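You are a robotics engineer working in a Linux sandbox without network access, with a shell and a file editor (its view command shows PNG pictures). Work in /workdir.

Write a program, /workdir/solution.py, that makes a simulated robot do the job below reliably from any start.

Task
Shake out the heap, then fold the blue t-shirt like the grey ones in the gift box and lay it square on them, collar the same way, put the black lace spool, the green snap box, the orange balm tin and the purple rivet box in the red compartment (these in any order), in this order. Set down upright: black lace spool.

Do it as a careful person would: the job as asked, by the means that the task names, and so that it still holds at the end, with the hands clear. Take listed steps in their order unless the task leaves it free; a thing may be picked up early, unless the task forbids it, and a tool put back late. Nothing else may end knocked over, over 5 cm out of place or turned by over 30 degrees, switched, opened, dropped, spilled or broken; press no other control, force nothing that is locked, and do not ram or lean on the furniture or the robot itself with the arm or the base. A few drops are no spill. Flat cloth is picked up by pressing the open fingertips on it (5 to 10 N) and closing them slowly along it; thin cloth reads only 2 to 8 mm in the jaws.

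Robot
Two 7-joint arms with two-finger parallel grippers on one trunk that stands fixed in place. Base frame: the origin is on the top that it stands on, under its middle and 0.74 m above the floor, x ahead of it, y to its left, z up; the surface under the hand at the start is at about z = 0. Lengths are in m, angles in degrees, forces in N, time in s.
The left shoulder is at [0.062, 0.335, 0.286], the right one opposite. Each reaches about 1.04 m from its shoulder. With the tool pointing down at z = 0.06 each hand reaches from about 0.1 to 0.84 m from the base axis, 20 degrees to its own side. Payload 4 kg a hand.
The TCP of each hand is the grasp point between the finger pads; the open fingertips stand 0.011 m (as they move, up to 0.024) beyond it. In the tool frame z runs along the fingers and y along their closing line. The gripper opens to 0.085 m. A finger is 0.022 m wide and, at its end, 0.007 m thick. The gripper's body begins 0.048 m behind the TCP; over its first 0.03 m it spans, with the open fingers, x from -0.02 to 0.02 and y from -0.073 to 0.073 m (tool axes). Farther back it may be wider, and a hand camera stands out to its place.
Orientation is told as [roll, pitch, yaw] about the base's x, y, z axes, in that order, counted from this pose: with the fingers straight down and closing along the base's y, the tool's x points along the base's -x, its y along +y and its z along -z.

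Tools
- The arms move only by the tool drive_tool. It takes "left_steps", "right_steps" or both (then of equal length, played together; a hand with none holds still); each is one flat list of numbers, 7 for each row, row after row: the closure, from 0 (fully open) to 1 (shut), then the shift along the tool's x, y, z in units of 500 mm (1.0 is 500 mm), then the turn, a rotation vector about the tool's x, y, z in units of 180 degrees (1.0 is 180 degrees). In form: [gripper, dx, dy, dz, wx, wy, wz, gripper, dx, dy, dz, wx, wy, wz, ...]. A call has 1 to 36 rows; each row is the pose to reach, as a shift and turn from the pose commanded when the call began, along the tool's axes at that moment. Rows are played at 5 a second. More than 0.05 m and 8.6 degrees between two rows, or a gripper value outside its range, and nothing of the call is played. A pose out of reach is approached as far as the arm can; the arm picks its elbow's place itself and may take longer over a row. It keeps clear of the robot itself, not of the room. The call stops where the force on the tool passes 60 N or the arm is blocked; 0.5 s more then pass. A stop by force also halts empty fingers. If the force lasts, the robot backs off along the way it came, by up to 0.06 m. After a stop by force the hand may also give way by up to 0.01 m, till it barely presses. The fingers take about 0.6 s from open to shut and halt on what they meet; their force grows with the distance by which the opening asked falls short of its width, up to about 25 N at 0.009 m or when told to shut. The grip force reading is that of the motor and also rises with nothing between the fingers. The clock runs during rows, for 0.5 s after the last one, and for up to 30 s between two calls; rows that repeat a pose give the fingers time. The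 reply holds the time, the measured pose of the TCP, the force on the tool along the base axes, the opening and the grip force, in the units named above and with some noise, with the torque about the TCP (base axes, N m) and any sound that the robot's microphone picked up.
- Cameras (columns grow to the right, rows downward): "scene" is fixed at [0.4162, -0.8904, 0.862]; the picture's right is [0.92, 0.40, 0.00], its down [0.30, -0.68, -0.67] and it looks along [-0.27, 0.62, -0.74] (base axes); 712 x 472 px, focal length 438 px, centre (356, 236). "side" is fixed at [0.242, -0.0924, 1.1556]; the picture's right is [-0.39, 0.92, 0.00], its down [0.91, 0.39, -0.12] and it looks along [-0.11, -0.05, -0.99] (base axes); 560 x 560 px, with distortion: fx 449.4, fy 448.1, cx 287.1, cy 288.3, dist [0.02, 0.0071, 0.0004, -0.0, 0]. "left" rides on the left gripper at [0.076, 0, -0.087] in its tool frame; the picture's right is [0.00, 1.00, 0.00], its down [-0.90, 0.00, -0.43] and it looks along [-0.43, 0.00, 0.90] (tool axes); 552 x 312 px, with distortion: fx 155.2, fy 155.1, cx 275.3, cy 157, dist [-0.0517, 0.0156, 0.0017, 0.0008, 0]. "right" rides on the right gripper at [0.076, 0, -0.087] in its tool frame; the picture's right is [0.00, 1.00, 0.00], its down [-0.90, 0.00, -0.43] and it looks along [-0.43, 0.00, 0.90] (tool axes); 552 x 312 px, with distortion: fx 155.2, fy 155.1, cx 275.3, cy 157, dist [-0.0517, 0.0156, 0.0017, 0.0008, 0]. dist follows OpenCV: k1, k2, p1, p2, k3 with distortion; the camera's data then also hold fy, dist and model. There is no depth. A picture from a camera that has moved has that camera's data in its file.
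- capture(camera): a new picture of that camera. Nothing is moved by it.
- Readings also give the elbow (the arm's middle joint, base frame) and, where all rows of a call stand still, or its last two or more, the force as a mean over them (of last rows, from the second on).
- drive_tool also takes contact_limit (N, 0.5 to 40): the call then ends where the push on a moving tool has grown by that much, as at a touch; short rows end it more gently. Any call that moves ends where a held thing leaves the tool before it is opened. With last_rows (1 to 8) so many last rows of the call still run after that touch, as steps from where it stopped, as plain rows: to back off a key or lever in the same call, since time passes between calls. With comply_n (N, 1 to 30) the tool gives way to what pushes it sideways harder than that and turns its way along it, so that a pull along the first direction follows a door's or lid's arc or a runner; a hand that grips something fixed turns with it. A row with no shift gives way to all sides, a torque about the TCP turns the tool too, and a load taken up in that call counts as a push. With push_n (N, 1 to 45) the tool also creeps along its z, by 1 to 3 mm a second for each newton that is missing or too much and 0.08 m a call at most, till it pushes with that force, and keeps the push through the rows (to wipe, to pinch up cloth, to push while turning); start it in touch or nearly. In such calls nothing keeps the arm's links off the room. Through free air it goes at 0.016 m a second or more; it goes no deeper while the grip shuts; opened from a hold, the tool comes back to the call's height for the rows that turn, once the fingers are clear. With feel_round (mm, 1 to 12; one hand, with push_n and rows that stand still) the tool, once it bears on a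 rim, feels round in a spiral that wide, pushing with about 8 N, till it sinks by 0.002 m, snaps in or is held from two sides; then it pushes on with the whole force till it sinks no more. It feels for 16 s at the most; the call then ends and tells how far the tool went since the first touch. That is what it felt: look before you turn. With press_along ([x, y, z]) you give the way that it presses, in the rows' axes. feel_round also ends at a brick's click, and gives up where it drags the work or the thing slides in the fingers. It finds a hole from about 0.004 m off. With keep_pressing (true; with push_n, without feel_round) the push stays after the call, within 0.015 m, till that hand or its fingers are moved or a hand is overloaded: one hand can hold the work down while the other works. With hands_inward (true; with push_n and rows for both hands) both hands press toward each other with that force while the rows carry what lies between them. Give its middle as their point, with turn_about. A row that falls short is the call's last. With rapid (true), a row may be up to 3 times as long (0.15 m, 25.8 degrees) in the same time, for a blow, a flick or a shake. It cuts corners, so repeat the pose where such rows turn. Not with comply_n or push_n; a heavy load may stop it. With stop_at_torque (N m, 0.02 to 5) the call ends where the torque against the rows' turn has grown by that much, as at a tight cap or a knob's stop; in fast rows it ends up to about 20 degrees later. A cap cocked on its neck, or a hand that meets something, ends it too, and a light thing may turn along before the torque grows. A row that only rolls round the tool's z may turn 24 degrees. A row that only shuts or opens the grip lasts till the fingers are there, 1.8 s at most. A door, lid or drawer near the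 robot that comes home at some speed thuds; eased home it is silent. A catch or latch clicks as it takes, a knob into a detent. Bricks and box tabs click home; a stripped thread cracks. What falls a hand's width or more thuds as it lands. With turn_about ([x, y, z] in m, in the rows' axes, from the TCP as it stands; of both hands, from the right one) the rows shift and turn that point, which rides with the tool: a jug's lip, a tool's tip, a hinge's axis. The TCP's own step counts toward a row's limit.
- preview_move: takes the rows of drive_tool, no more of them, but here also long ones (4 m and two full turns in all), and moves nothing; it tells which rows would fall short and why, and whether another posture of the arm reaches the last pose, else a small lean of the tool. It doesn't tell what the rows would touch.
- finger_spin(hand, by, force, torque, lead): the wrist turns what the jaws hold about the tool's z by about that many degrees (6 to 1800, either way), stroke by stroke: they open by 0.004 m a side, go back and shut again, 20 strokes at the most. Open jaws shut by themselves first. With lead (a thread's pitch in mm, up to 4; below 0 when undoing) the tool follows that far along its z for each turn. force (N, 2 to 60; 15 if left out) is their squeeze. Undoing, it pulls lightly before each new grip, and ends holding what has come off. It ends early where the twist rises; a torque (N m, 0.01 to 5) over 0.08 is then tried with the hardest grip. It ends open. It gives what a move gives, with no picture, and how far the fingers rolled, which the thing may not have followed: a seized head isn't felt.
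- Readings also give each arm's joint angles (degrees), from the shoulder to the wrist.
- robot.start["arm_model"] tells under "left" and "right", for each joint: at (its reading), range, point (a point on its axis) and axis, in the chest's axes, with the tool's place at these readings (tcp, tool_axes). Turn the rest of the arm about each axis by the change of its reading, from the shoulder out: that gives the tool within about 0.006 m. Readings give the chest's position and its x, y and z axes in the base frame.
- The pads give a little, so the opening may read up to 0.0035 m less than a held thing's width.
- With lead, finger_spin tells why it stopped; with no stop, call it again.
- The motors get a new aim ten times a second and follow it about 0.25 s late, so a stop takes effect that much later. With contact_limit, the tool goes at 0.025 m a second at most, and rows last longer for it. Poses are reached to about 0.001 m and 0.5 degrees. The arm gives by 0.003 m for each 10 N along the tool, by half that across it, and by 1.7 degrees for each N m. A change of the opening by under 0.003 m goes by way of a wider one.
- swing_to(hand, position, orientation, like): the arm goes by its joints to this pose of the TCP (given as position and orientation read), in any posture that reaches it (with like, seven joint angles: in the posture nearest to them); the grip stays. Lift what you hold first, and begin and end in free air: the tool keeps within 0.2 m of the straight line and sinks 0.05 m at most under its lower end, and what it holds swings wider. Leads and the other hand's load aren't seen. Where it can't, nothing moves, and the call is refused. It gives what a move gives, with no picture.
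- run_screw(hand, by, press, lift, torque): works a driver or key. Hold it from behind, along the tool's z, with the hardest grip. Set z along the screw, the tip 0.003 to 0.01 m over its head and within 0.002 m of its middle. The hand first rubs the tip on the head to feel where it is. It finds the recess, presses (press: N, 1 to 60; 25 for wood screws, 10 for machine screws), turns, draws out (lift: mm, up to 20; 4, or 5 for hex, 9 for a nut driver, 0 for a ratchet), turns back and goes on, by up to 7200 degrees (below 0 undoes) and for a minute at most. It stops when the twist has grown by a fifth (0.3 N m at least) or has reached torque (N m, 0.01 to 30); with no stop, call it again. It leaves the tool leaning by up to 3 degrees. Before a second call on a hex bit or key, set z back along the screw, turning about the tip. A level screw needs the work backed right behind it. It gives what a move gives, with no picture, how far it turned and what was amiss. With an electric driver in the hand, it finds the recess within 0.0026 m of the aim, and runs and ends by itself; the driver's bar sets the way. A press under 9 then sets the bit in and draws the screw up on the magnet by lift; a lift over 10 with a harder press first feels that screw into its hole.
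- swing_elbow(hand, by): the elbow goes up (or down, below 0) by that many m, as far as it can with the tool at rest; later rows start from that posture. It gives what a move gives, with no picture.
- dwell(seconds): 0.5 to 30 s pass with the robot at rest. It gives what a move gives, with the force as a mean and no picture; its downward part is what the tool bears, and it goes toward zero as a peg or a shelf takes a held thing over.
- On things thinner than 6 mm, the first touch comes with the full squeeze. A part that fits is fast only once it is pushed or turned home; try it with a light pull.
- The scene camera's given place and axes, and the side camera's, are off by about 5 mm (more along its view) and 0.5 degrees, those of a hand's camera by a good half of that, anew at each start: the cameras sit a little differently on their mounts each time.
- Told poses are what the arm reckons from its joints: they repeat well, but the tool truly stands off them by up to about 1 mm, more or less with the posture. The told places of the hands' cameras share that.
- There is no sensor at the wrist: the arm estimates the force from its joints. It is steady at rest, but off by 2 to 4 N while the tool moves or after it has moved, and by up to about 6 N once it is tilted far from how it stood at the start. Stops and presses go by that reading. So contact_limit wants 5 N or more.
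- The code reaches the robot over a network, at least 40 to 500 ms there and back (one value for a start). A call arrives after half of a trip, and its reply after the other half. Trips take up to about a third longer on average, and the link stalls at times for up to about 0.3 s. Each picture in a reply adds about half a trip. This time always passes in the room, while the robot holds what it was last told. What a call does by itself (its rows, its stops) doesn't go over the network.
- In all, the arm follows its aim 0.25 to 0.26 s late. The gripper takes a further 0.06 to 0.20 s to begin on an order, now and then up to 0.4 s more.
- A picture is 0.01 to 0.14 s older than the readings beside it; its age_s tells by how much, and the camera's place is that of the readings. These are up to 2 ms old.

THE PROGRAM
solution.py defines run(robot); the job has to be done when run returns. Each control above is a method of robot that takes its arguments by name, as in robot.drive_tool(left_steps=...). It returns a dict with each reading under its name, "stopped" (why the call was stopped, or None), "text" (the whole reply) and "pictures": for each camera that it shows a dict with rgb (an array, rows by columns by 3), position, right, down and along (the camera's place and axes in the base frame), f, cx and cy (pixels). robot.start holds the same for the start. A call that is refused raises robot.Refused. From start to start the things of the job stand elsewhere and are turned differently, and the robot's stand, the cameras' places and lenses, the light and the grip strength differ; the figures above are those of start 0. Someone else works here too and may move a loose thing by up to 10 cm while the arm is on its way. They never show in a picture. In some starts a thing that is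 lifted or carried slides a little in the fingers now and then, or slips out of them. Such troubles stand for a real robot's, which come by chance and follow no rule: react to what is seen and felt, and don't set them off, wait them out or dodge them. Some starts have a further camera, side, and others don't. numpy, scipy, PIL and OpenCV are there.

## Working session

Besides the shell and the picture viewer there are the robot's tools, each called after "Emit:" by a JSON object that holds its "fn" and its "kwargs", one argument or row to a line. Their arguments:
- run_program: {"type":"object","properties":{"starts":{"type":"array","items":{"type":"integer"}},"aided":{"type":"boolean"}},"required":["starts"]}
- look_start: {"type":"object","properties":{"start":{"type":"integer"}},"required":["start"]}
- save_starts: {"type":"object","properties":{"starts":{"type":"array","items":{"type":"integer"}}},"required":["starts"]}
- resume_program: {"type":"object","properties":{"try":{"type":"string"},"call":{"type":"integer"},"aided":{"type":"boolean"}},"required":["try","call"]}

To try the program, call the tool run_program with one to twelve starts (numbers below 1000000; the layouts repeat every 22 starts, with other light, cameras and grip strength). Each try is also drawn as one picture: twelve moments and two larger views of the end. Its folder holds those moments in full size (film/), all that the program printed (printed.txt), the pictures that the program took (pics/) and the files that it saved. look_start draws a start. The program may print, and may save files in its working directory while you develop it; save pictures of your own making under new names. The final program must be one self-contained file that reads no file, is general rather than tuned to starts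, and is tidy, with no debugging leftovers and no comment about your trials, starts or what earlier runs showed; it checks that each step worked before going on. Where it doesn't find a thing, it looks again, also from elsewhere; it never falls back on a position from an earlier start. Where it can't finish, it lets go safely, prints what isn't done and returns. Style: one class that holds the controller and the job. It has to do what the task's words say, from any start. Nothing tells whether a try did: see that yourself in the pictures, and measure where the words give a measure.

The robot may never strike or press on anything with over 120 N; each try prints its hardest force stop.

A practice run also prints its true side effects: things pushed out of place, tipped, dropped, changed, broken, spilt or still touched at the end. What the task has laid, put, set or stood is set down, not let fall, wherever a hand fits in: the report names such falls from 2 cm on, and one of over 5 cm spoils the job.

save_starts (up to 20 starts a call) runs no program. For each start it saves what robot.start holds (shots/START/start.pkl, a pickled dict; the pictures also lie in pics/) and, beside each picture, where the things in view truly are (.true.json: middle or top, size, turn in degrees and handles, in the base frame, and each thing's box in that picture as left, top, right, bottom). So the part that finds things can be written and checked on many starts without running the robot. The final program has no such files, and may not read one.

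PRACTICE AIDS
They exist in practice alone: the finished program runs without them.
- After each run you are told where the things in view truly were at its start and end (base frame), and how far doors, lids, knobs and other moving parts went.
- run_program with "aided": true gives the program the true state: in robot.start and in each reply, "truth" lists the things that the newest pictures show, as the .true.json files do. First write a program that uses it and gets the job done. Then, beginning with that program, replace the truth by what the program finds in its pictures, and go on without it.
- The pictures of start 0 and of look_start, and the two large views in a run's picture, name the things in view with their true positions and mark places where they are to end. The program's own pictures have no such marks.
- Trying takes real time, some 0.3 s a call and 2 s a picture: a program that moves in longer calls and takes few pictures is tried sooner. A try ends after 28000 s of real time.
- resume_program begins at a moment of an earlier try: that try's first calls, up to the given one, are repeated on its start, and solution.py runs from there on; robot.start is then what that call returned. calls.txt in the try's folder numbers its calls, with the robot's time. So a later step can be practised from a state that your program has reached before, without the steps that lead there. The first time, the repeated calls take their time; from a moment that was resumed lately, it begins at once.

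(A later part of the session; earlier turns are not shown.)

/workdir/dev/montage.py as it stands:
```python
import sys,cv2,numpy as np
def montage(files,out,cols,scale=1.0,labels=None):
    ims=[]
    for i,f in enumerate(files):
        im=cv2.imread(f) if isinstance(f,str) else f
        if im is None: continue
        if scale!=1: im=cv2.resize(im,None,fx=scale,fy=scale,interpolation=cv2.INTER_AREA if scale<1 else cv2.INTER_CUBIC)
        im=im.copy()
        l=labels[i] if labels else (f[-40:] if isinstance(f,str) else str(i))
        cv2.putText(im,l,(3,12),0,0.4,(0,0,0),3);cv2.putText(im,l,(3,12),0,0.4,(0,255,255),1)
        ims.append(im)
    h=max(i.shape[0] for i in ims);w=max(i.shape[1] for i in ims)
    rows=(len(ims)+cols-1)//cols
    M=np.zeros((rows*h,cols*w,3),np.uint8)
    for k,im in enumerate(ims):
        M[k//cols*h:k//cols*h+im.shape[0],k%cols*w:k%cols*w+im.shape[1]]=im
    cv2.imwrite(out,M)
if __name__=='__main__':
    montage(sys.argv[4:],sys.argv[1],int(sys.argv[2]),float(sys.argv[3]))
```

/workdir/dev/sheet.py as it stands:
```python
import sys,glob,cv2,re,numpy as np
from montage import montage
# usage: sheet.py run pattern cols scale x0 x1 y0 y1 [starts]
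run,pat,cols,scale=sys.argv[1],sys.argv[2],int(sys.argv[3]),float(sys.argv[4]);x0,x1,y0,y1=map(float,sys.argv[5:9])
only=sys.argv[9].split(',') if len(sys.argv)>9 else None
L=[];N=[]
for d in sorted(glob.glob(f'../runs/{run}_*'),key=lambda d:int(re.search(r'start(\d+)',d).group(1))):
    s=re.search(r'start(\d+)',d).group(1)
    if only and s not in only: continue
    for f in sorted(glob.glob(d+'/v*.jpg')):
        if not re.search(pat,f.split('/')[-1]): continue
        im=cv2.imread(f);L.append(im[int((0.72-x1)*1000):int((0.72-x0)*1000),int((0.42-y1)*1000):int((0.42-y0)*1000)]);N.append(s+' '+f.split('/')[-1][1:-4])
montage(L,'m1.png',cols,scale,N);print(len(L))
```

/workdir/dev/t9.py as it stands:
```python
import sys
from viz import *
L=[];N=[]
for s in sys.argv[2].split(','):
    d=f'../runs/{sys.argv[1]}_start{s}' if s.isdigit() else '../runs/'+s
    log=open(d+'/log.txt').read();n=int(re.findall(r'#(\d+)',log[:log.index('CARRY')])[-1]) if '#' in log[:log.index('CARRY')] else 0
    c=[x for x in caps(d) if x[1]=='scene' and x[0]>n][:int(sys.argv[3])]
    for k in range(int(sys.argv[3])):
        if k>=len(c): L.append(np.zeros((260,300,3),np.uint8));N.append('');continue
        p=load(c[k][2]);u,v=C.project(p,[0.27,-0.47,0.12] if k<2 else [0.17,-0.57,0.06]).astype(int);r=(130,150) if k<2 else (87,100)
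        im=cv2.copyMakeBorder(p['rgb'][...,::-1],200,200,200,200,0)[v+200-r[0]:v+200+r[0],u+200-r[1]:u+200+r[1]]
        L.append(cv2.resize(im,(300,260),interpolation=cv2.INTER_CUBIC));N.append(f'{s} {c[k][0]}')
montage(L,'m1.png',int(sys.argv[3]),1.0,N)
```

View /workdir/dev/m1.png

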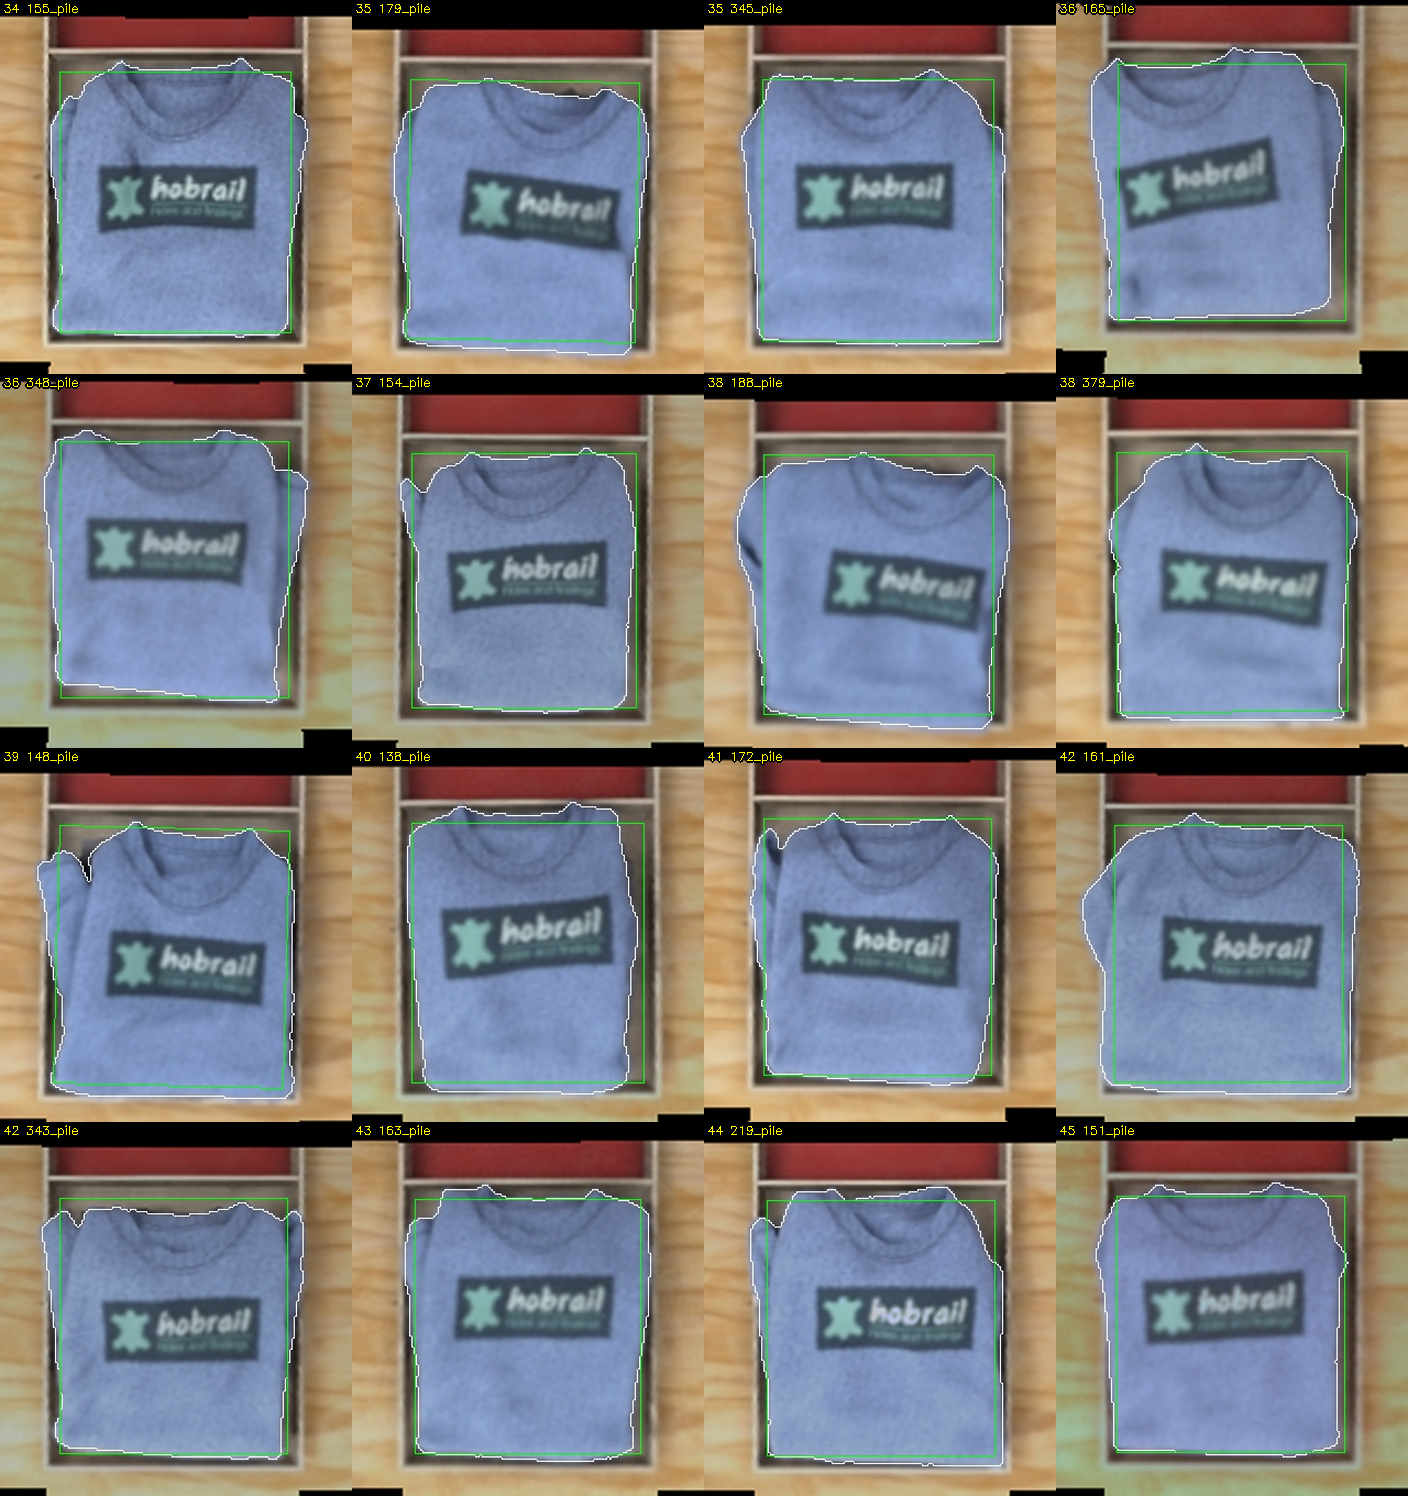

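```bash
cd /workdir; grep -n -B12 -A8 '^#236 ' runs/010_start35/log.txt | cut -c1-260; tail -5 runs/010_start35/printed.txt
```

```text
280-#226 drive t=613.1/3263  | l [0.5772 -0.0978 0.122] [-90 0 0] F[-0.2 1.6 -0.5] w0.0384 g0.0 q[31 63 -30 41 27 81 40] 
281-#227 drive t=614.4/3270  | l [0.5775 -0.0989 0.0468] [-90 0 0] F[1.2 0.4 0.1] w0.0384 g0.0 q[30 67 -28 46 28 72 38] 
282-#228 drive t=615.5/3276  | l [0.5775 -0.0989 0.0268] [-90 0 0] F[1.6 1.8 0.3] w0.0384 g0.1 q[30 69 -30 47 29 70 37] 
283-#229 drive t=623.3/3330  | l [0.5772 -0.1005 0.0263] [-90 0 0] F[-0.7 0.1 7.0] w0.0077 g4.0 q[30 69 -30 47 29 70 38] 
284-pinched [0.0077]
285-#230 drive t=627.4/3356  | l [0.429 0.1873 0.4763] [-90 0 0] F[0.6 -0.7 -0.9] w0.0043 g28.2 q[-4 16 -39 60 11 107 59] | r [0.4314 -0.2868 0.4791] [-90 0 0] F[0.6 -0.6 -1.4] w0.004 g19.2 q[-128 -26 -90 62 -29 115 -65] 
286-#231 drive t=629.8/3368  | l [0.4286 0.2274 0.4756] [-90 0 0] F[0.3 -3.1 -0.4] w0.0043 g27.8 q[-10 14 -38 62 10 107 66] | r [0.4314 -0.3268 0.4794] [-90 0 0] F[-0.7 1.6 0.2] w0.004 g18.5 q[-134 -26 -91 62 -28 115 -60] 
287-span 0.548 0.54 False
288-#232 drive t=630.9/3372  | l [0.4292 0.2215 0.4764] [-90 0 0] F[0.1 -0.8 -0.5] w0.0043 g28.1 q[-9 15 -38 61 10 107 65] | r [0.4319 -0.3212 0.4793] [-90 0 0] F[-0.4 2.1 -1.1] w0.004 g18.1 q[-133 -26 -91 62 -28 115 -60] 
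289-#233 drive t=633.5/3387  | l [0.4286 0.222 0.4756] [-90 0 0] F[0.5 -2.9 -1.1] w0.0043 g27.8 q[-9 14 -37 62 10 107 65] | r [0.4314 -0.3213 0.4791] [-90 0 0] F[-1.6 1.7 -1.2] w0.004 g18.7 q[-132 -26 -90 63 -28 114 -60] 
290-#234 drive t=635.0/3395  | l [0.3215 0.1709 0.4752] [-90 0 0] F[1.5 0.3 0.4] w0.0043 g28.5 q[-7 2 -40 74 2 105 58] | r [0.324 -0.3712 0.4795] [-90 0 0] F[0.4 1.7 -1.3] w0.004 g18.8 q[-100 -16 -63 78 -15 109 -56] 
291-#235 drive t=639.6/3421  | l [0.6091 0.1748 0.0301] [-90 0 0] F[-0.8 -0.9 1.1] w0.0043 g28.3 q[1 56 -29 78 31 54 53] | r [0.6101 -0.373 0.0331] [-90 0 0] F[-0.9 0.9 -1.9] w0.004 g18.9 q[-158 -62 -123 82 -54 66 -46] 
292:#236 drive t=642.4/3430  | l [0.634 0.1739 0.0823] [-90 1 0] F[2.4 -0.2 5.4] w0.0515 g0.0 q[1 54 -31 71 29 62 56] | r [0.6288 -0.3731 0.0775] [-90 0 0] F[-0.5 0.2 -1.3] w0.0508 g0.1 q[-159 -60 -121 76 -52 72 -50] STOP stopped in row 7 (right hand): the for
293-   TEXT the right wrist leant on something, up to 46 N stops so far: 1, the hardest at 60 N
294-#237 drive t=645.6/3433  | l [0.4388 0.0212 0.3941] [0 -1 0] F[1.1 1.0 -1.2] w0.0853 g0.0 q[31 26 -15 57 7 98 -44] | r [0.34 -0.2709 0.4188] [0 0 0] F[-0.1 -0.5 -1.7] w0.0849 g0.0 q[-104 5 -119 88 5 94 -15] 
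295-   TEXT the right wrist leant on something, up to 22 N stops so far: 1, the hardest at 60 N
296-#238 swing t=646.6/3434  | r [0.3402 -0.2705 0.4187] [0 0 0] F[1.9 -0.5 -2.3] w0.0849 g0.0 q[-104 5 -119 88 4 94 -15] 
297-   TEXT right hand out of reach, approached as far as the arm can: row 1 stops so far: 1, the hardest at 60 N
298-#239 swing t=652.9/3438  | r [0.34 -0.2697 0.4203] [0 0 0] F[-2.6 -0.5 -0.1] w0.0849 g0.2 q[8 -4 -4 89 0 94 -11] 
299-   TEXT stops so far: 1, the hardest at 60 N
300-#240 cap left [[0.599, -0.375, 0.002], [0.452, -0.16, 0.005], [0.634, 0.14, 0.005], [0.286, -0.199, 0.005]] [0.401, 0.054, 0.002] 0.67 0.03
```

```bash
cd /workdir; for p in "35 236" "36 222" "38 245"; do set -- $p; grep -B1 -A2 "^#$2 " runs/010_start$1/log.txt | sed 's/| l [^|]*//' | cut -c1-330; done; echo; sed -n '/^PILE/,/^#226 /p' runs/010_start35/log.txt | head -64 | grep -v cap | sed 's/| l [^|]*//' | sed -E 's/ F\[[^]]*\]//' | cut -c1-130; grep -h -A1 '| r \[0.6[01][0-9]* -0.3[5-7][0-9]* 0.03' runs/010_*/log.txt | sed 's/| l [^|]*//' | cut -c1-150 | head -12
```

```text
#235 drive t=639.6/3421  | r [0.6101 -0.373 0.0331] [-90 0 0] F[-0.9 0.9 -1.9] w0.004 g18.9 q[-158 -62 -123 82 -54 66 -46] 
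#236 drive t=642.4/3430  | r [0.6288 -0.3731 0.0775] [-90 0 0] F[-0.5 0.2 -1.3] w0.0508 g0.1 q[-159 -60 -121 76 -52 72 -50] STOP stopped in row 7 (right hand): the force on the tool passed its limit at 60 N (the readings are from after the stop); the commanded pose is now the measured one
   TEXT the right wrist leant on something, up to 46 N stops so far: 1, the hardest at 60 N
#237 drive t=645.6/3433  | r [0.34 -0.2709 0.4188] [0 0 0] F[-0.1 -0.5 -1.7] w0.0849 g0.0 q[-104 5 -119 88 5 94 -15] 
#221 drive t=567.7/3196  | r [0.6082 -0.3727 0.0333] [-90 0 0] F[-0.2 3.0 0.6] w0.0043 g28.2 q[-158 -62 -122 82 -55 66 -45] 
#222 drive t=571.2/3208  | r [0.6078 -0.3752 0.0851] [-90 -1 0] F[1.1 1.2 -1.9] w0.0513 g0.1 q[-158 -59 -120 79 -51 72 -49] STOP stopped in row 7 (right hand): the arm was blocked (hand on something outside); the commanded pose is now the measured one
   TEXT the right wrist leant on something, up to 36 N hardest press of base, trunk or arm so far: 34 N stops so far: 1
#223 drive t=574.2/3210  | r [0.3397 -0.27 0.4203] [0 0 0] F[0.4 -0.4 -0.9] w0.0853 g0.1 q[-104 6 -120 88 5 94 -15] 
#244 drive t=733.2/3993  | r [0.608 -0.3541 0.0342] [-90 0 0] F[-1.0 4.6 1.0] w0.0036 g23.8 q[-156 -62 -123 82 -54 66 -48] 
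#245 drive t=737.0/4012  | r [0.6255 -0.3562 0.0786] [-90 -1 0] F[-0.4 0.3 -0.4] w0.0516 g0.0 q[-157 -60 -120 76 -51 72 -52] STOP stopped in row 7 (right hand): the arm was blocked; the commanded pose is now the measured one
   TEXT the right wrist leant on something, up to 23 N stops so far: 1
#246 drive t=740.5/4016  | r [0.3398 -0.2704 0.4197] [0 0 0] F[0.0 1.1 -0.7] w0.0852 g0.2 q[-104 5 -119 88 5 94 -15] 

PILE [-0.008, 0.003] -1.5 [0.237, 0.218] 0.007 edges 0.012 collar 0.023
NEAT 0.979
#181 drive t=494.7/2668  | r [0.4134 -0.5595 0.3475] [0 0 0] w0.0853 g0.2 q[-62 20 -42 80 13 85 20] 
#183 drive t=497.0/2671  | r [0.3563 -0.6071 0.161] [0 0 0] w0.0384 g0.1 q[-69 28 -37 106 21 53 23] 
#184 drive t=498.1/2674  | r [0.3563 -0.607 0.0928] [0 0 0] w0.0381 g0.1 q[-65 34 -31 111 26 42 18] 
#185 drive t=499.6/2685  | r [0.3566 -0.6081 0.0767] [0 0 0] w0.0384 g0.7 q[-64 36 -31 112 29 40 15] 
#186 drive t=502.9/2719  | r [0.3569 -0.6083 0.0778] [0 0 0] w0.0053 g17.6 q[-65 36 -31 111 29 40 16] 
pinched [0.0053]
#187 drive t=510.0/2824  | r [0.4803 0.1511 0.0503] [0 0 0] w0.0053 g17.0 q[34 64 -38 58 36 68 -68] 
#188 drive t=513.3/2882  | r [0.4797 0.1508 0.1386] [0 0 0] w0.0515 g0.2 q[35 58 -38 53 32 78 -65] 
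#189 drive t=517.0/2894  | r [0.4402 -0.2986 0.2169] [0 0 0] w0.0853 g0.0 q[-34 24 -53 105 22 62 -27] 
#190 drive t=519.3/2900  | r [0.4158 -0.5578 0.3469] [0 0 0] w0.0853 g0.0 q[-69 23 -55 80 18 86 15] 
#192 drive t=520.7/2909  
#193 drive t=522.4/2913  | r [0.3757 -0.5577 0.3464] [0 0 0] w0.0853 g0.1 q[-78 19 -58 86 16 84 20] 
BOX [0.492, -0.558, 0.0] [0.064, 0.244] [0.308, -0.557, -1.0] [0.235, 0.208]
#195 drive t=526.7/2917  | r [0.5258 -0.5562 0.0581] [-90 0 0] w0.0384 g0.0 q[-39 47 -22 90 21 48 -81] 
#196 drive t=528.5/2918  | r [0.5254 -0.5564 0.0299] [-90 0 0] w0.0384 g0.1 q[-38 49 -20 90 22 44 -81] 
#197 drive t=530.2/2920  | r [0.5258 -0.5562 0.0303] [-90 0 0] w0.0053 g26.1 q[-38 49 -20 90 22 44 -82] 
#198 drive t=534.3/2927  | r [0.3389 -0.5728 0.0305] [-95 0 0] w0.0047 g26.0 q[-55 38 -18 120 26 26 -79] 
#200 drive t=536.7/2930  | r [0.3381 -0.573 0.0307] [-95 0 0] w0.0248 g0.0 q[-55 37 -18 120 26 26 -79] 
#201 drive t=537.9/2930  | r [0.3387 -0.5734 0.1203] [-95 0 0] w0.0248 g0.0 q[-62 27 -28 116 18 42 -72] 
#202 drive t=541.2/2933  | r [0.1887 -0.5719 0.3471] [0 0 0] w0.0849 g0.0 q[-107 -5 -40 103 -4 82 68] 
BOX [0.302, -0.573, -4.97] [0.065, 0.246] [0.119, -0.556, -5.97] [0.235, 0.208]
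#204 drive t=544.2/2935  | r [0.3395 -0.2692 0.4173] [0 0 0] w0.0849 g0.0 q[-99 -32 -60 88 -28 107 34] 
#207 drive t=547.6/2939  
#208 drive t=551.7/2942  | r [0.4232 0.1399 0.1228] [97 0 0] w0.0391 g0.0 q[-103 -61 -114 67 -55 82 79] 
#209 drive t=553.6/2950  | r [0.4223 0.1402 0.0454] [97 0 0] w0.0391 g0.0 q[-103 -67 -117 71 -59 74 82] 
#210 drive t=554.8/2959  | r [0.4239 0.1408 0.0305] [97 0 0] w0.0391 g3.1 q[-103 -68 -117 72 -60 73 82] 
#211 drive t=562.6/3019  | r [0.4231 0.1415 0.0316] [98 0 1] w0.0031 g6.1 q[-103 -68 -117 72 -60 73 83] 
pinched [0.0031]
#212 drive t=567.5/3052  | r [0.4621 -0.0185 0.657] [-20 35 27] w0.0028 g5.6 q[-92 -25 -69 52 -59 95 -30] 
#213 drive t=571.5/3073  | r [0.4623 -0.0187 0.6565] [-20 35 27] w0.0028 g5.8 q[-92 -25 -69 52 -59 95 -30] 
#214 drive t=577.6/3111  | r [0.5161 -0.5976 0.0687] [-90 0 0] w0.0028 g5.5 q[-175 -76 -90 86 -76 90 -9] 
   TEXT right hand out of reach, approached as far as the arm can: row 25 (row 25: joint 1 at its end (1 is at the shoulder); shor
length 0.374
#216 drive t=580.7/3125  | r [0.5184 -0.5958 0.1498] [-90 0 -1] w0.0515 g0.0 q[-175 -68 -87 81 -69 95 -12] 
   TEXT right hand out of reach, approached as far as the arm can: row 7 (row 7: joint 1 at its end (1 is at the shoulder); short 
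#217 drive t=583.4/3127  
#218 drive t=588.8/3131  | r [0.5806 -0.229 0.1221] [90 0 0] w0.0384 g0.1 q[-138 -57 -111 83 -54 77 120] 
#219 drive t=590.0/3133  | r [0.5813 -0.2298 0.0457] [90 0 0] w0.0384 g0.1 q[-139 -64 -114 86 -60 70 124] 
#220 drive t=591.1/3137  | r [0.5811 -0.2289 0.0258] [90 0 0] w0.0384 g0.1 q[-139 -65 -115 87 -62 68 125] 
#221 drive t=594.1/3153  | r [0.5831 -0.2297 0.026] [90 0 0] w0.0043 g19.7 q[-139 -65 -115 87 -62 68 125] 
pinched [0.0043]
#222 drive t=599.0/3184  | r [0.4625 -0.0206 0.6565] [-20 35 28] w0.0043 g19.2 q[-98 -30 -59 52 -72 102 -26] 
#223 drive t=602.9/3204  | r [0.4627 -0.0209 0.6565] [-20 35 28] w0.0043 g19.1 q[-97 -29 -60 52 -72 102 -26] 
#224 drive t=609.2/3243  | r [0.5199 -0.5959 0.0656] [-90 0 0] w0.004 g19.2 q[-176 -80 -85 85 -81 96 -8] 
   TEXT right hand out of reach, approached as far as the arm can: row 25 (row 25: joint 1 at its end (1 is at the shoulder); shor
length 0.501
#226 drive t=613.1/3263  
PILE [-0.001, 0.002] 1.5 [0.241, 0.228] 0.006 edges 0.014 collar 0.001
NEAT 0.77
#347 drive t=913.2/4434  
   TEXT stops so far: 1, the hardest at 60 N
#348 drive t=914.5/4435  | r [0.3794 -0.5609 0.3487] [0 -1 0] w0.0849 g0.0 q[-46 12 -13 85 3 83 33] 
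   TEXT stops so far: 1, the hardest at 60 N
#31 drive t=90.8/659  | r [0.6098 -0.372 0.032] [-90 0 0] F[-1.0 4.3 0.6] w0.0028 g38.5 q[1 50 10 83 -11 48 -77] 
#32 drive t=93.3/684  | r [0.631 -0.3725 0.121] [-90 0 0] F[-1.2 1.4 -2.5] w0.0516 g0.1 q[2 45 12 74 -10 62 -78] 
--
#39 drive t=121.0/867  | r [0.6108 -0.3736 0.0315] [-90 0 0] F[-3.8 0.1 3.2] w0.0037 g27.7 q[-8 50 -6 83 7 47 -91] 
#40 drive t=124.5/895  | r [0.6294 -0.3748 0.1199] [-90 0 0] F[-2.8 0.6 -2.8] w0.0512 g0.1 q[-9 45 -8 74 6 61 -90] 
--
#235 drive t=639.6/3421  | r [0.6101 -0.373 0.0331] [-90 0 0] F[-0.9 0.9 -1.9] w0.004 g18.9 q[-158 -62 -123 82 -54 66 -46] 
#236 drive t=642.4/3430  | r [0.6288 -0.3731 0.0775] [-90 0 0] F[-0.5 0.2 -1.3] w0.0508 g0.1 q[-159 -60 -121 76 -52 72 -50] STOP stopped in row 7 (rig
--
#39 drive t=119.0/934  | r [0.6098 -0.374 0.0308] [-90 0 0] F[0.3 1.2 -0.3] w0.0032 g7.8 q[-11 51 -12 82 12 48 -95] 
#40 drive t=122.3/953  | r [0.6305 -0.374 0.1204] [-90 0 0] F[0.5 -0.5 -2.7] w0.0508 g0.0 q[-11 46 -13 73 11 62 -93] 
--
```

View /workdir/start0/pics/000_scene.png

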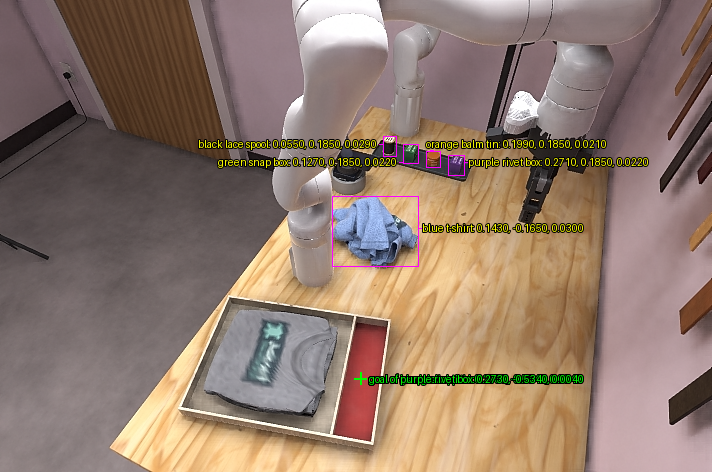

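```bash
cd /workdir; grep -B8 -A5 "^#113 " runs/010_start34/log.txt | sed -E 's/ F\[[^]]*\]//g' | cut -c1-330; grep -h 'leant\|hardest press' runs/010_*/log.txt | cut -c1-90 | sort | uniq -c; grep -c 'leant' runs/009_*/log.txt runs/010_*/log.txt | grep -v ':0'
```

```text
#108 cap scene [[0.4, 0.096, 0.018], [0.453, 0.083, 0.008], [0.366, -0.271, 0.01], [0.376, -0.28, 0.031]] [0.415, -0.367, 0.002] 0.52 0.042
SIDE -1 [2, 7, 11, 12, 16, 15, 16, 16, 15, 15, 12, 10, 9, 5, 4, 9, 1, -3, -5]
#109 drive t=297.6/1770  | l [0.353 0.1063 0.1194] [-182 0 -3] w0.0356 g0.2 q[45 23 13 119 -12 38 158] | r [0.5008 0.0988 0.1224] [-2 -20 -2] w0.0368 g0.1 q[48 70 47 29 -51 108 -31] 
#110 drive t=298.8/1772  | l [0.3534 0.1073 0.0476] [-182 0 -3] w0.0356 g0.1 q[37 32 3 122 -11 24 157] | r [0.5008 0.0997 0.0507] [-2 -20 -2] w0.0368 g0.0 q[50 75 49 34 -54 101 -27] 
#111 drive t=300.1/1779  | l [0.3536 0.1065 0.0281] [-182 0 -3] w0.0356 g0.2 q[35 35 0 123 -8 20 154] | r [0.5007 0.0992 0.0303] [-2 -20 -2] w0.0368 g0.3 q[50 76 49 35 -54 99 -26] 
#112 drive t=302.4/1798  | l [0.3572 0.0946 0.0278] [-181 0 -3] w0.0028 g18.3 q[37 36 0 121 -8 21 152] | r [0.5022 0.0784 0.0288] [-2 -20 -2] w0.0024 g17.2 q[51 74 49 42 -53 96 -22] 
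   TEXT the left wrist leant on something, up to 33 N hardest press of base, trunk or arm so far: 33 N
pinched [0.0028, 0.0024]
#113 drive t=304.2/1814  | l [0.3558 0.0758 0.0991] [-180 0 -3] w0.0024 g17.5 q[39 27 1 116 -5 35 145] | r [0.5078 0.0463 0.1045] [-3 -18 1] w0.0024 g17.3 q[51 65 50 51 -50 97 -17] STOP stopped in row 5 (right hand): the arm was blocked (forearm on the other arm); the commanded pose is now the measured one
   TEXT the right forearm leant on something, up to 68 N hardest press of base, trunk or arm so far: 67 N stops so far: 1
#114 drive t=305.7/1826  | l [0.3548 0.0759 0.0495] [-180 0 -3] w0.0024 g17.4 q[33 34 -8 118 5 26 136] | r [0.5059 0.0465 0.0468] [-3 -18 1] w0.0024 g17.3 q[50 68 44 54 -48 90 -16] 
   TEXT the right forearm leant on something, up to 12 N hardest press of base, trunk or arm so far: 67 N stops so far: 1
#115 drive t=308.7/1845  | l [0.3548 0.0759 0.1403] [-180 0 -3] w0.0512 g0.1 q[30 23 -12 113 4 42 137] | r [0.5059 0.0473 0.1362] [-3 -18 1] w0.0508 g0.0 q[49 61 44 49 -44 98 -20] 
   TEXT hardest press of base, trunk or arm so far: 67 N stops so far: 1
    170    TEXT hardest press of base, trunk or arm so far: 34 N stops so far: 1
    162    TEXT hardest press of base, trunk or arm so far: 37 N
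     96    TEXT hardest press of base, trunk or arm so far: 67 N stops so far: 1
      1    TEXT right hand out of reach, approached as far as the arm can: row 1 hardest press of 
      1    TEXT the left forearm leant on something, up to 14 N stops so far: 1
      1    TEXT the left forearm leant on something, up to 15 N stops so far: 1
      1    TEXT the left forearm leant on something, up to 17 N
      1    TEXT the left forearm leant on something, up to 18 N
      1    TEXT the left forearm leant on something, up to 25 N
      1    TEXT the left forearm leant on something, up to 37 N hardest press of base, trunk or ar
      1    TEXT the left wrist leant on something, up to 33 N hardest press of base, trunk or arm 
      1    TEXT the right forearm leant on something, up to 12 N hardest press of base, trunk or a
      1    TEXT the right forearm leant on something, up to 68 N hardest press of base, trunk or a
      1    TEXT the right wrist leant on something, up to 22 N stops so far: 1, the hardest at 60 
      2    TEXT the right wrist leant on something, up to 23 N stops so far: 1
      1    TEXT the right wrist leant on something, up to 36 N hardest press of base, trunk or arm
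      1    TEXT the right wrist leant on something, up to 46 N stops so far: 1, the hardest at 60 
      2    TEXT the right wrist leant on something, up to 6 N
runs/009_start30/log.txt:2
runs/009_start33/log.txt:2
runs/010_start34/log.txt:3
runs/010_start35/log.txt:4
runs/010_start36/log.txt:1
runs/010_start38/log.txt:4
runs/010_start42/log.txt:2
runs/010_start43/log.txt:2
```

```bash
cd /workdir/dev; python3 t9.py 010 39,44,45,37,41 3; cp m1.png m2.png; python3 sheet.py 010 'flat|side|half' 7 0.62 0.2 0.66 -0.42 0.12 39,44,45,37,41
```

```text
30
```

```bash
cd /workdir; for f in runs/00[89]_*/log.txt runs/010_*/log.txt; do grep -B1 'leant' $f | grep -v '^--' | sed -E 's/ F\[[^]]*\]//g; s/ g[0-9.-]+//g; s/STOP.*//; s/ drive t=[0-9./]+ //; s/ leant on something, up to//; s/hardest.*//; s/stops so.*//; s/TEXT the//; s/0\.([0-9]{2})[0-9]*/.\1/g' | paste - - | sed "s|^|$(echo $f | sed -E 's/runs.0([0-9]+)_start([0-9]+).*/\1-\2/') |"; done
```

```text
08-10 #41 | l [.44 .02 .39] [0 0 0] w.08 q[37 26 -4 57 1 98 -40] | r [.33 -.26 .41] [0 0 0] w.08 q[-18 -3 -27 89 -1 94 -10] 	    left forearm 22 N
08-13 #30 | l [.62 .17 .12] [-90 0 0] w.05 q[7 49 -16 68 13 65 66] | r [.62 -.37 .12] [-90 0 0] w.05 q[6 45 19 75 -15 62 -75] 	    left forearm 14 N
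08-13 #31 | l [.44 .01 .39] [0 0 0] w.08 q[39 26 0 57 0 98 -39] | r [.33 -.26 .41] [0 0 0] w.08 q[14 -4 2 90 0 94 -13] 	    left forearm 15 N
09-30 #77 | l [.63 .09 .12] [-90 0 0] w.05 q[16 52 -14 61 12 68 61] | r [.63 -.30 .12] [-90 0 -1] w.05 q[15 46 22 75 -17 63 -81] 	    left forearm 10 N
09-30 #78 | l [.43 .02 .39] [0 0 0] w.08 q[40 25 2 58 -1 98 -38] | r [.33 -.27 .41] [0 0 -1] w.08 q[19 -4 6 90 1 94 -13] 	    left forearm 20 N
09-33 #40 | l [.63 .10 .12] [-90 0 0] w.05 q[14 51 -17 62 14 68 60] | r [.62 -.30 .12] [-90 0 -1] w.05 q[7 44 9 75 -6 61 -88] 	    left forearm 25 N
09-33 #41 | l [.44 .02 .39] [0 0 0] w.08 q[39 25 0 57 0 98 -39] | r [.33 -.27 .42] [0 0 0] w.08 q[4 -4 -8 89 0 94 -12] 	    left forearm 27 N
10-34 #112 | l [.35 .09 .02] [-181 0 -3] w.00 q[37 36 0 121 -8 21 152] | r [.50 .07 .02] [-2 -20 -2] w.00 q[51 74 49 42 -53 96 -22] 	    left wrist 33 N 
10-34 #113 | l [.35 .07 .09] [-180 0 -3] w.00 q[39 27 1 116 -5 35 145] | r [.50 .04 .10] [-3 -18 1] w.00 q[51 65 50 51 -50 97 -17] 	    right forearm 68 N 
10-34 #114 | l [.35 .07 .04] [-180 0 -3] w.00 q[33 34 -8 118 5 26 136] | r [.50 .04 .04] [-3 -18 1] w.00 q[50 68 44 54 -48 90 -16] 	    right forearm 12 N 
10-35 #40 | l [.63 .17 .12] [-90 0 1] w.05 q[7 49 -17 68 15 66 65] | r [.62 -.37 .11] [-90 0 0] w.05 q[-9 45 -8 74 6 61 -90] 	    left forearm 17 N
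10-35 #41 | l [.44 .01 .39] [0 0 1] w.08 q[39 26 0 56 0 98 -39] | r [.34 -.27 .41] [0 0 0] w.08 q[-18 -3 -27 89 -2 94 -10] 	    left forearm 18 N
10-35 #236 | l [.63 .17 .08] [-90 1 0] w.05 q[1 54 -31 71 29 62 56] | r [.62 -.37 .07] [-90 0 0] w.05 q[-159 -60 -121 76 -52 72 -50] 	    right wrist 46 N 
10-35 #237 | l [.43 .02 .39] [0 -1 0] w.08 q[31 26 -15 57 7 98 -44] | r [.34 -.27 .41] [0 0 0] w.08 q[-104 5 -119 88 5 94 -15] 	    right wrist 22 N 
10-36 #222 | l [.62 .17 .09] [-90 0 0] w.05 q[0 53 -30 71 27 63 57] | r [.60 -.37 .08] [-90 -1 0] w.05 q[-158 -59 -120 79 -51 72 -49] 	    right wrist 36 N 
10-38 #245 | l [.63 .15 .08] [-90 1 0] w.05 q[4 53 -26 70 24 62 57] | r [.62 -.35 .07] [-90 -1 0] w.05 q[-157 -60 -120 76 -51 72 -52] 	    right wrist 23 N 
10-38 #246 | l [.44 .01 .39] [0 0 0] w.08 q[34 26 -10 57 4 98 -42] | r [.33 -.27 .41] [0 0 0] w.08 q[-104 5 -119 88 5 94 -15] 	    right wrist 23 N 
10-38 #270 | l [.62 .17 .12] [-90 -1 0] w.05 q[5 50 -22 68 19 66 62] | r [.62 -.37 .11] [-90 0 0] w.05 q[6 46 20 75 -16 62 -74] 	    left forearm 14 N 
10-38 #271 | l [.44 .01 .39] [0 -1 1] w.08 q[36 26 -6 56 3 99 -41] | r [.34 -.27 .41] [0 0 0] w.08 q[15 -4 2 90 0 94 -12] 	    left forearm 15 N 
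10-42 #218 | l [.62 .17 .11] [-90 0 0] w.05 q[17 47 4 70 -3 63 77] | r [.62 -.37 .12] [-90 0 0] w.05 q[-159 -57 -119 73 -49 77 -52] 	    right wrist 6 N
10-42 #219 | l [.43 .01 .39] [0 0 0] w.08 q[52 26 23 59 -10 98 -32] | r [.34 -.26 .41] [0 0 0] w.08 q[-107 5 -122 88 4 94 -14] 	    right wrist 6 N
10-43 #40 | l [.63 .17 .12] [-90 0 0] w.05 q[7 49 -16 68 14 65 66] | r [.62 -.37 .11] [-90 0 0] w.05 q[-10 46 -9 74 8 61 -91] 	    left forearm 25 N
10-43 #41 | l [.44 .02 .39] [0 0 0] w.08 q[39 25 0 58 0 97 -39] | r [.33 -.27 .41] [0 0 0] w.08 q[-20 -4 -29 90 -2 94 -9] 	    left forearm 37 N 
```

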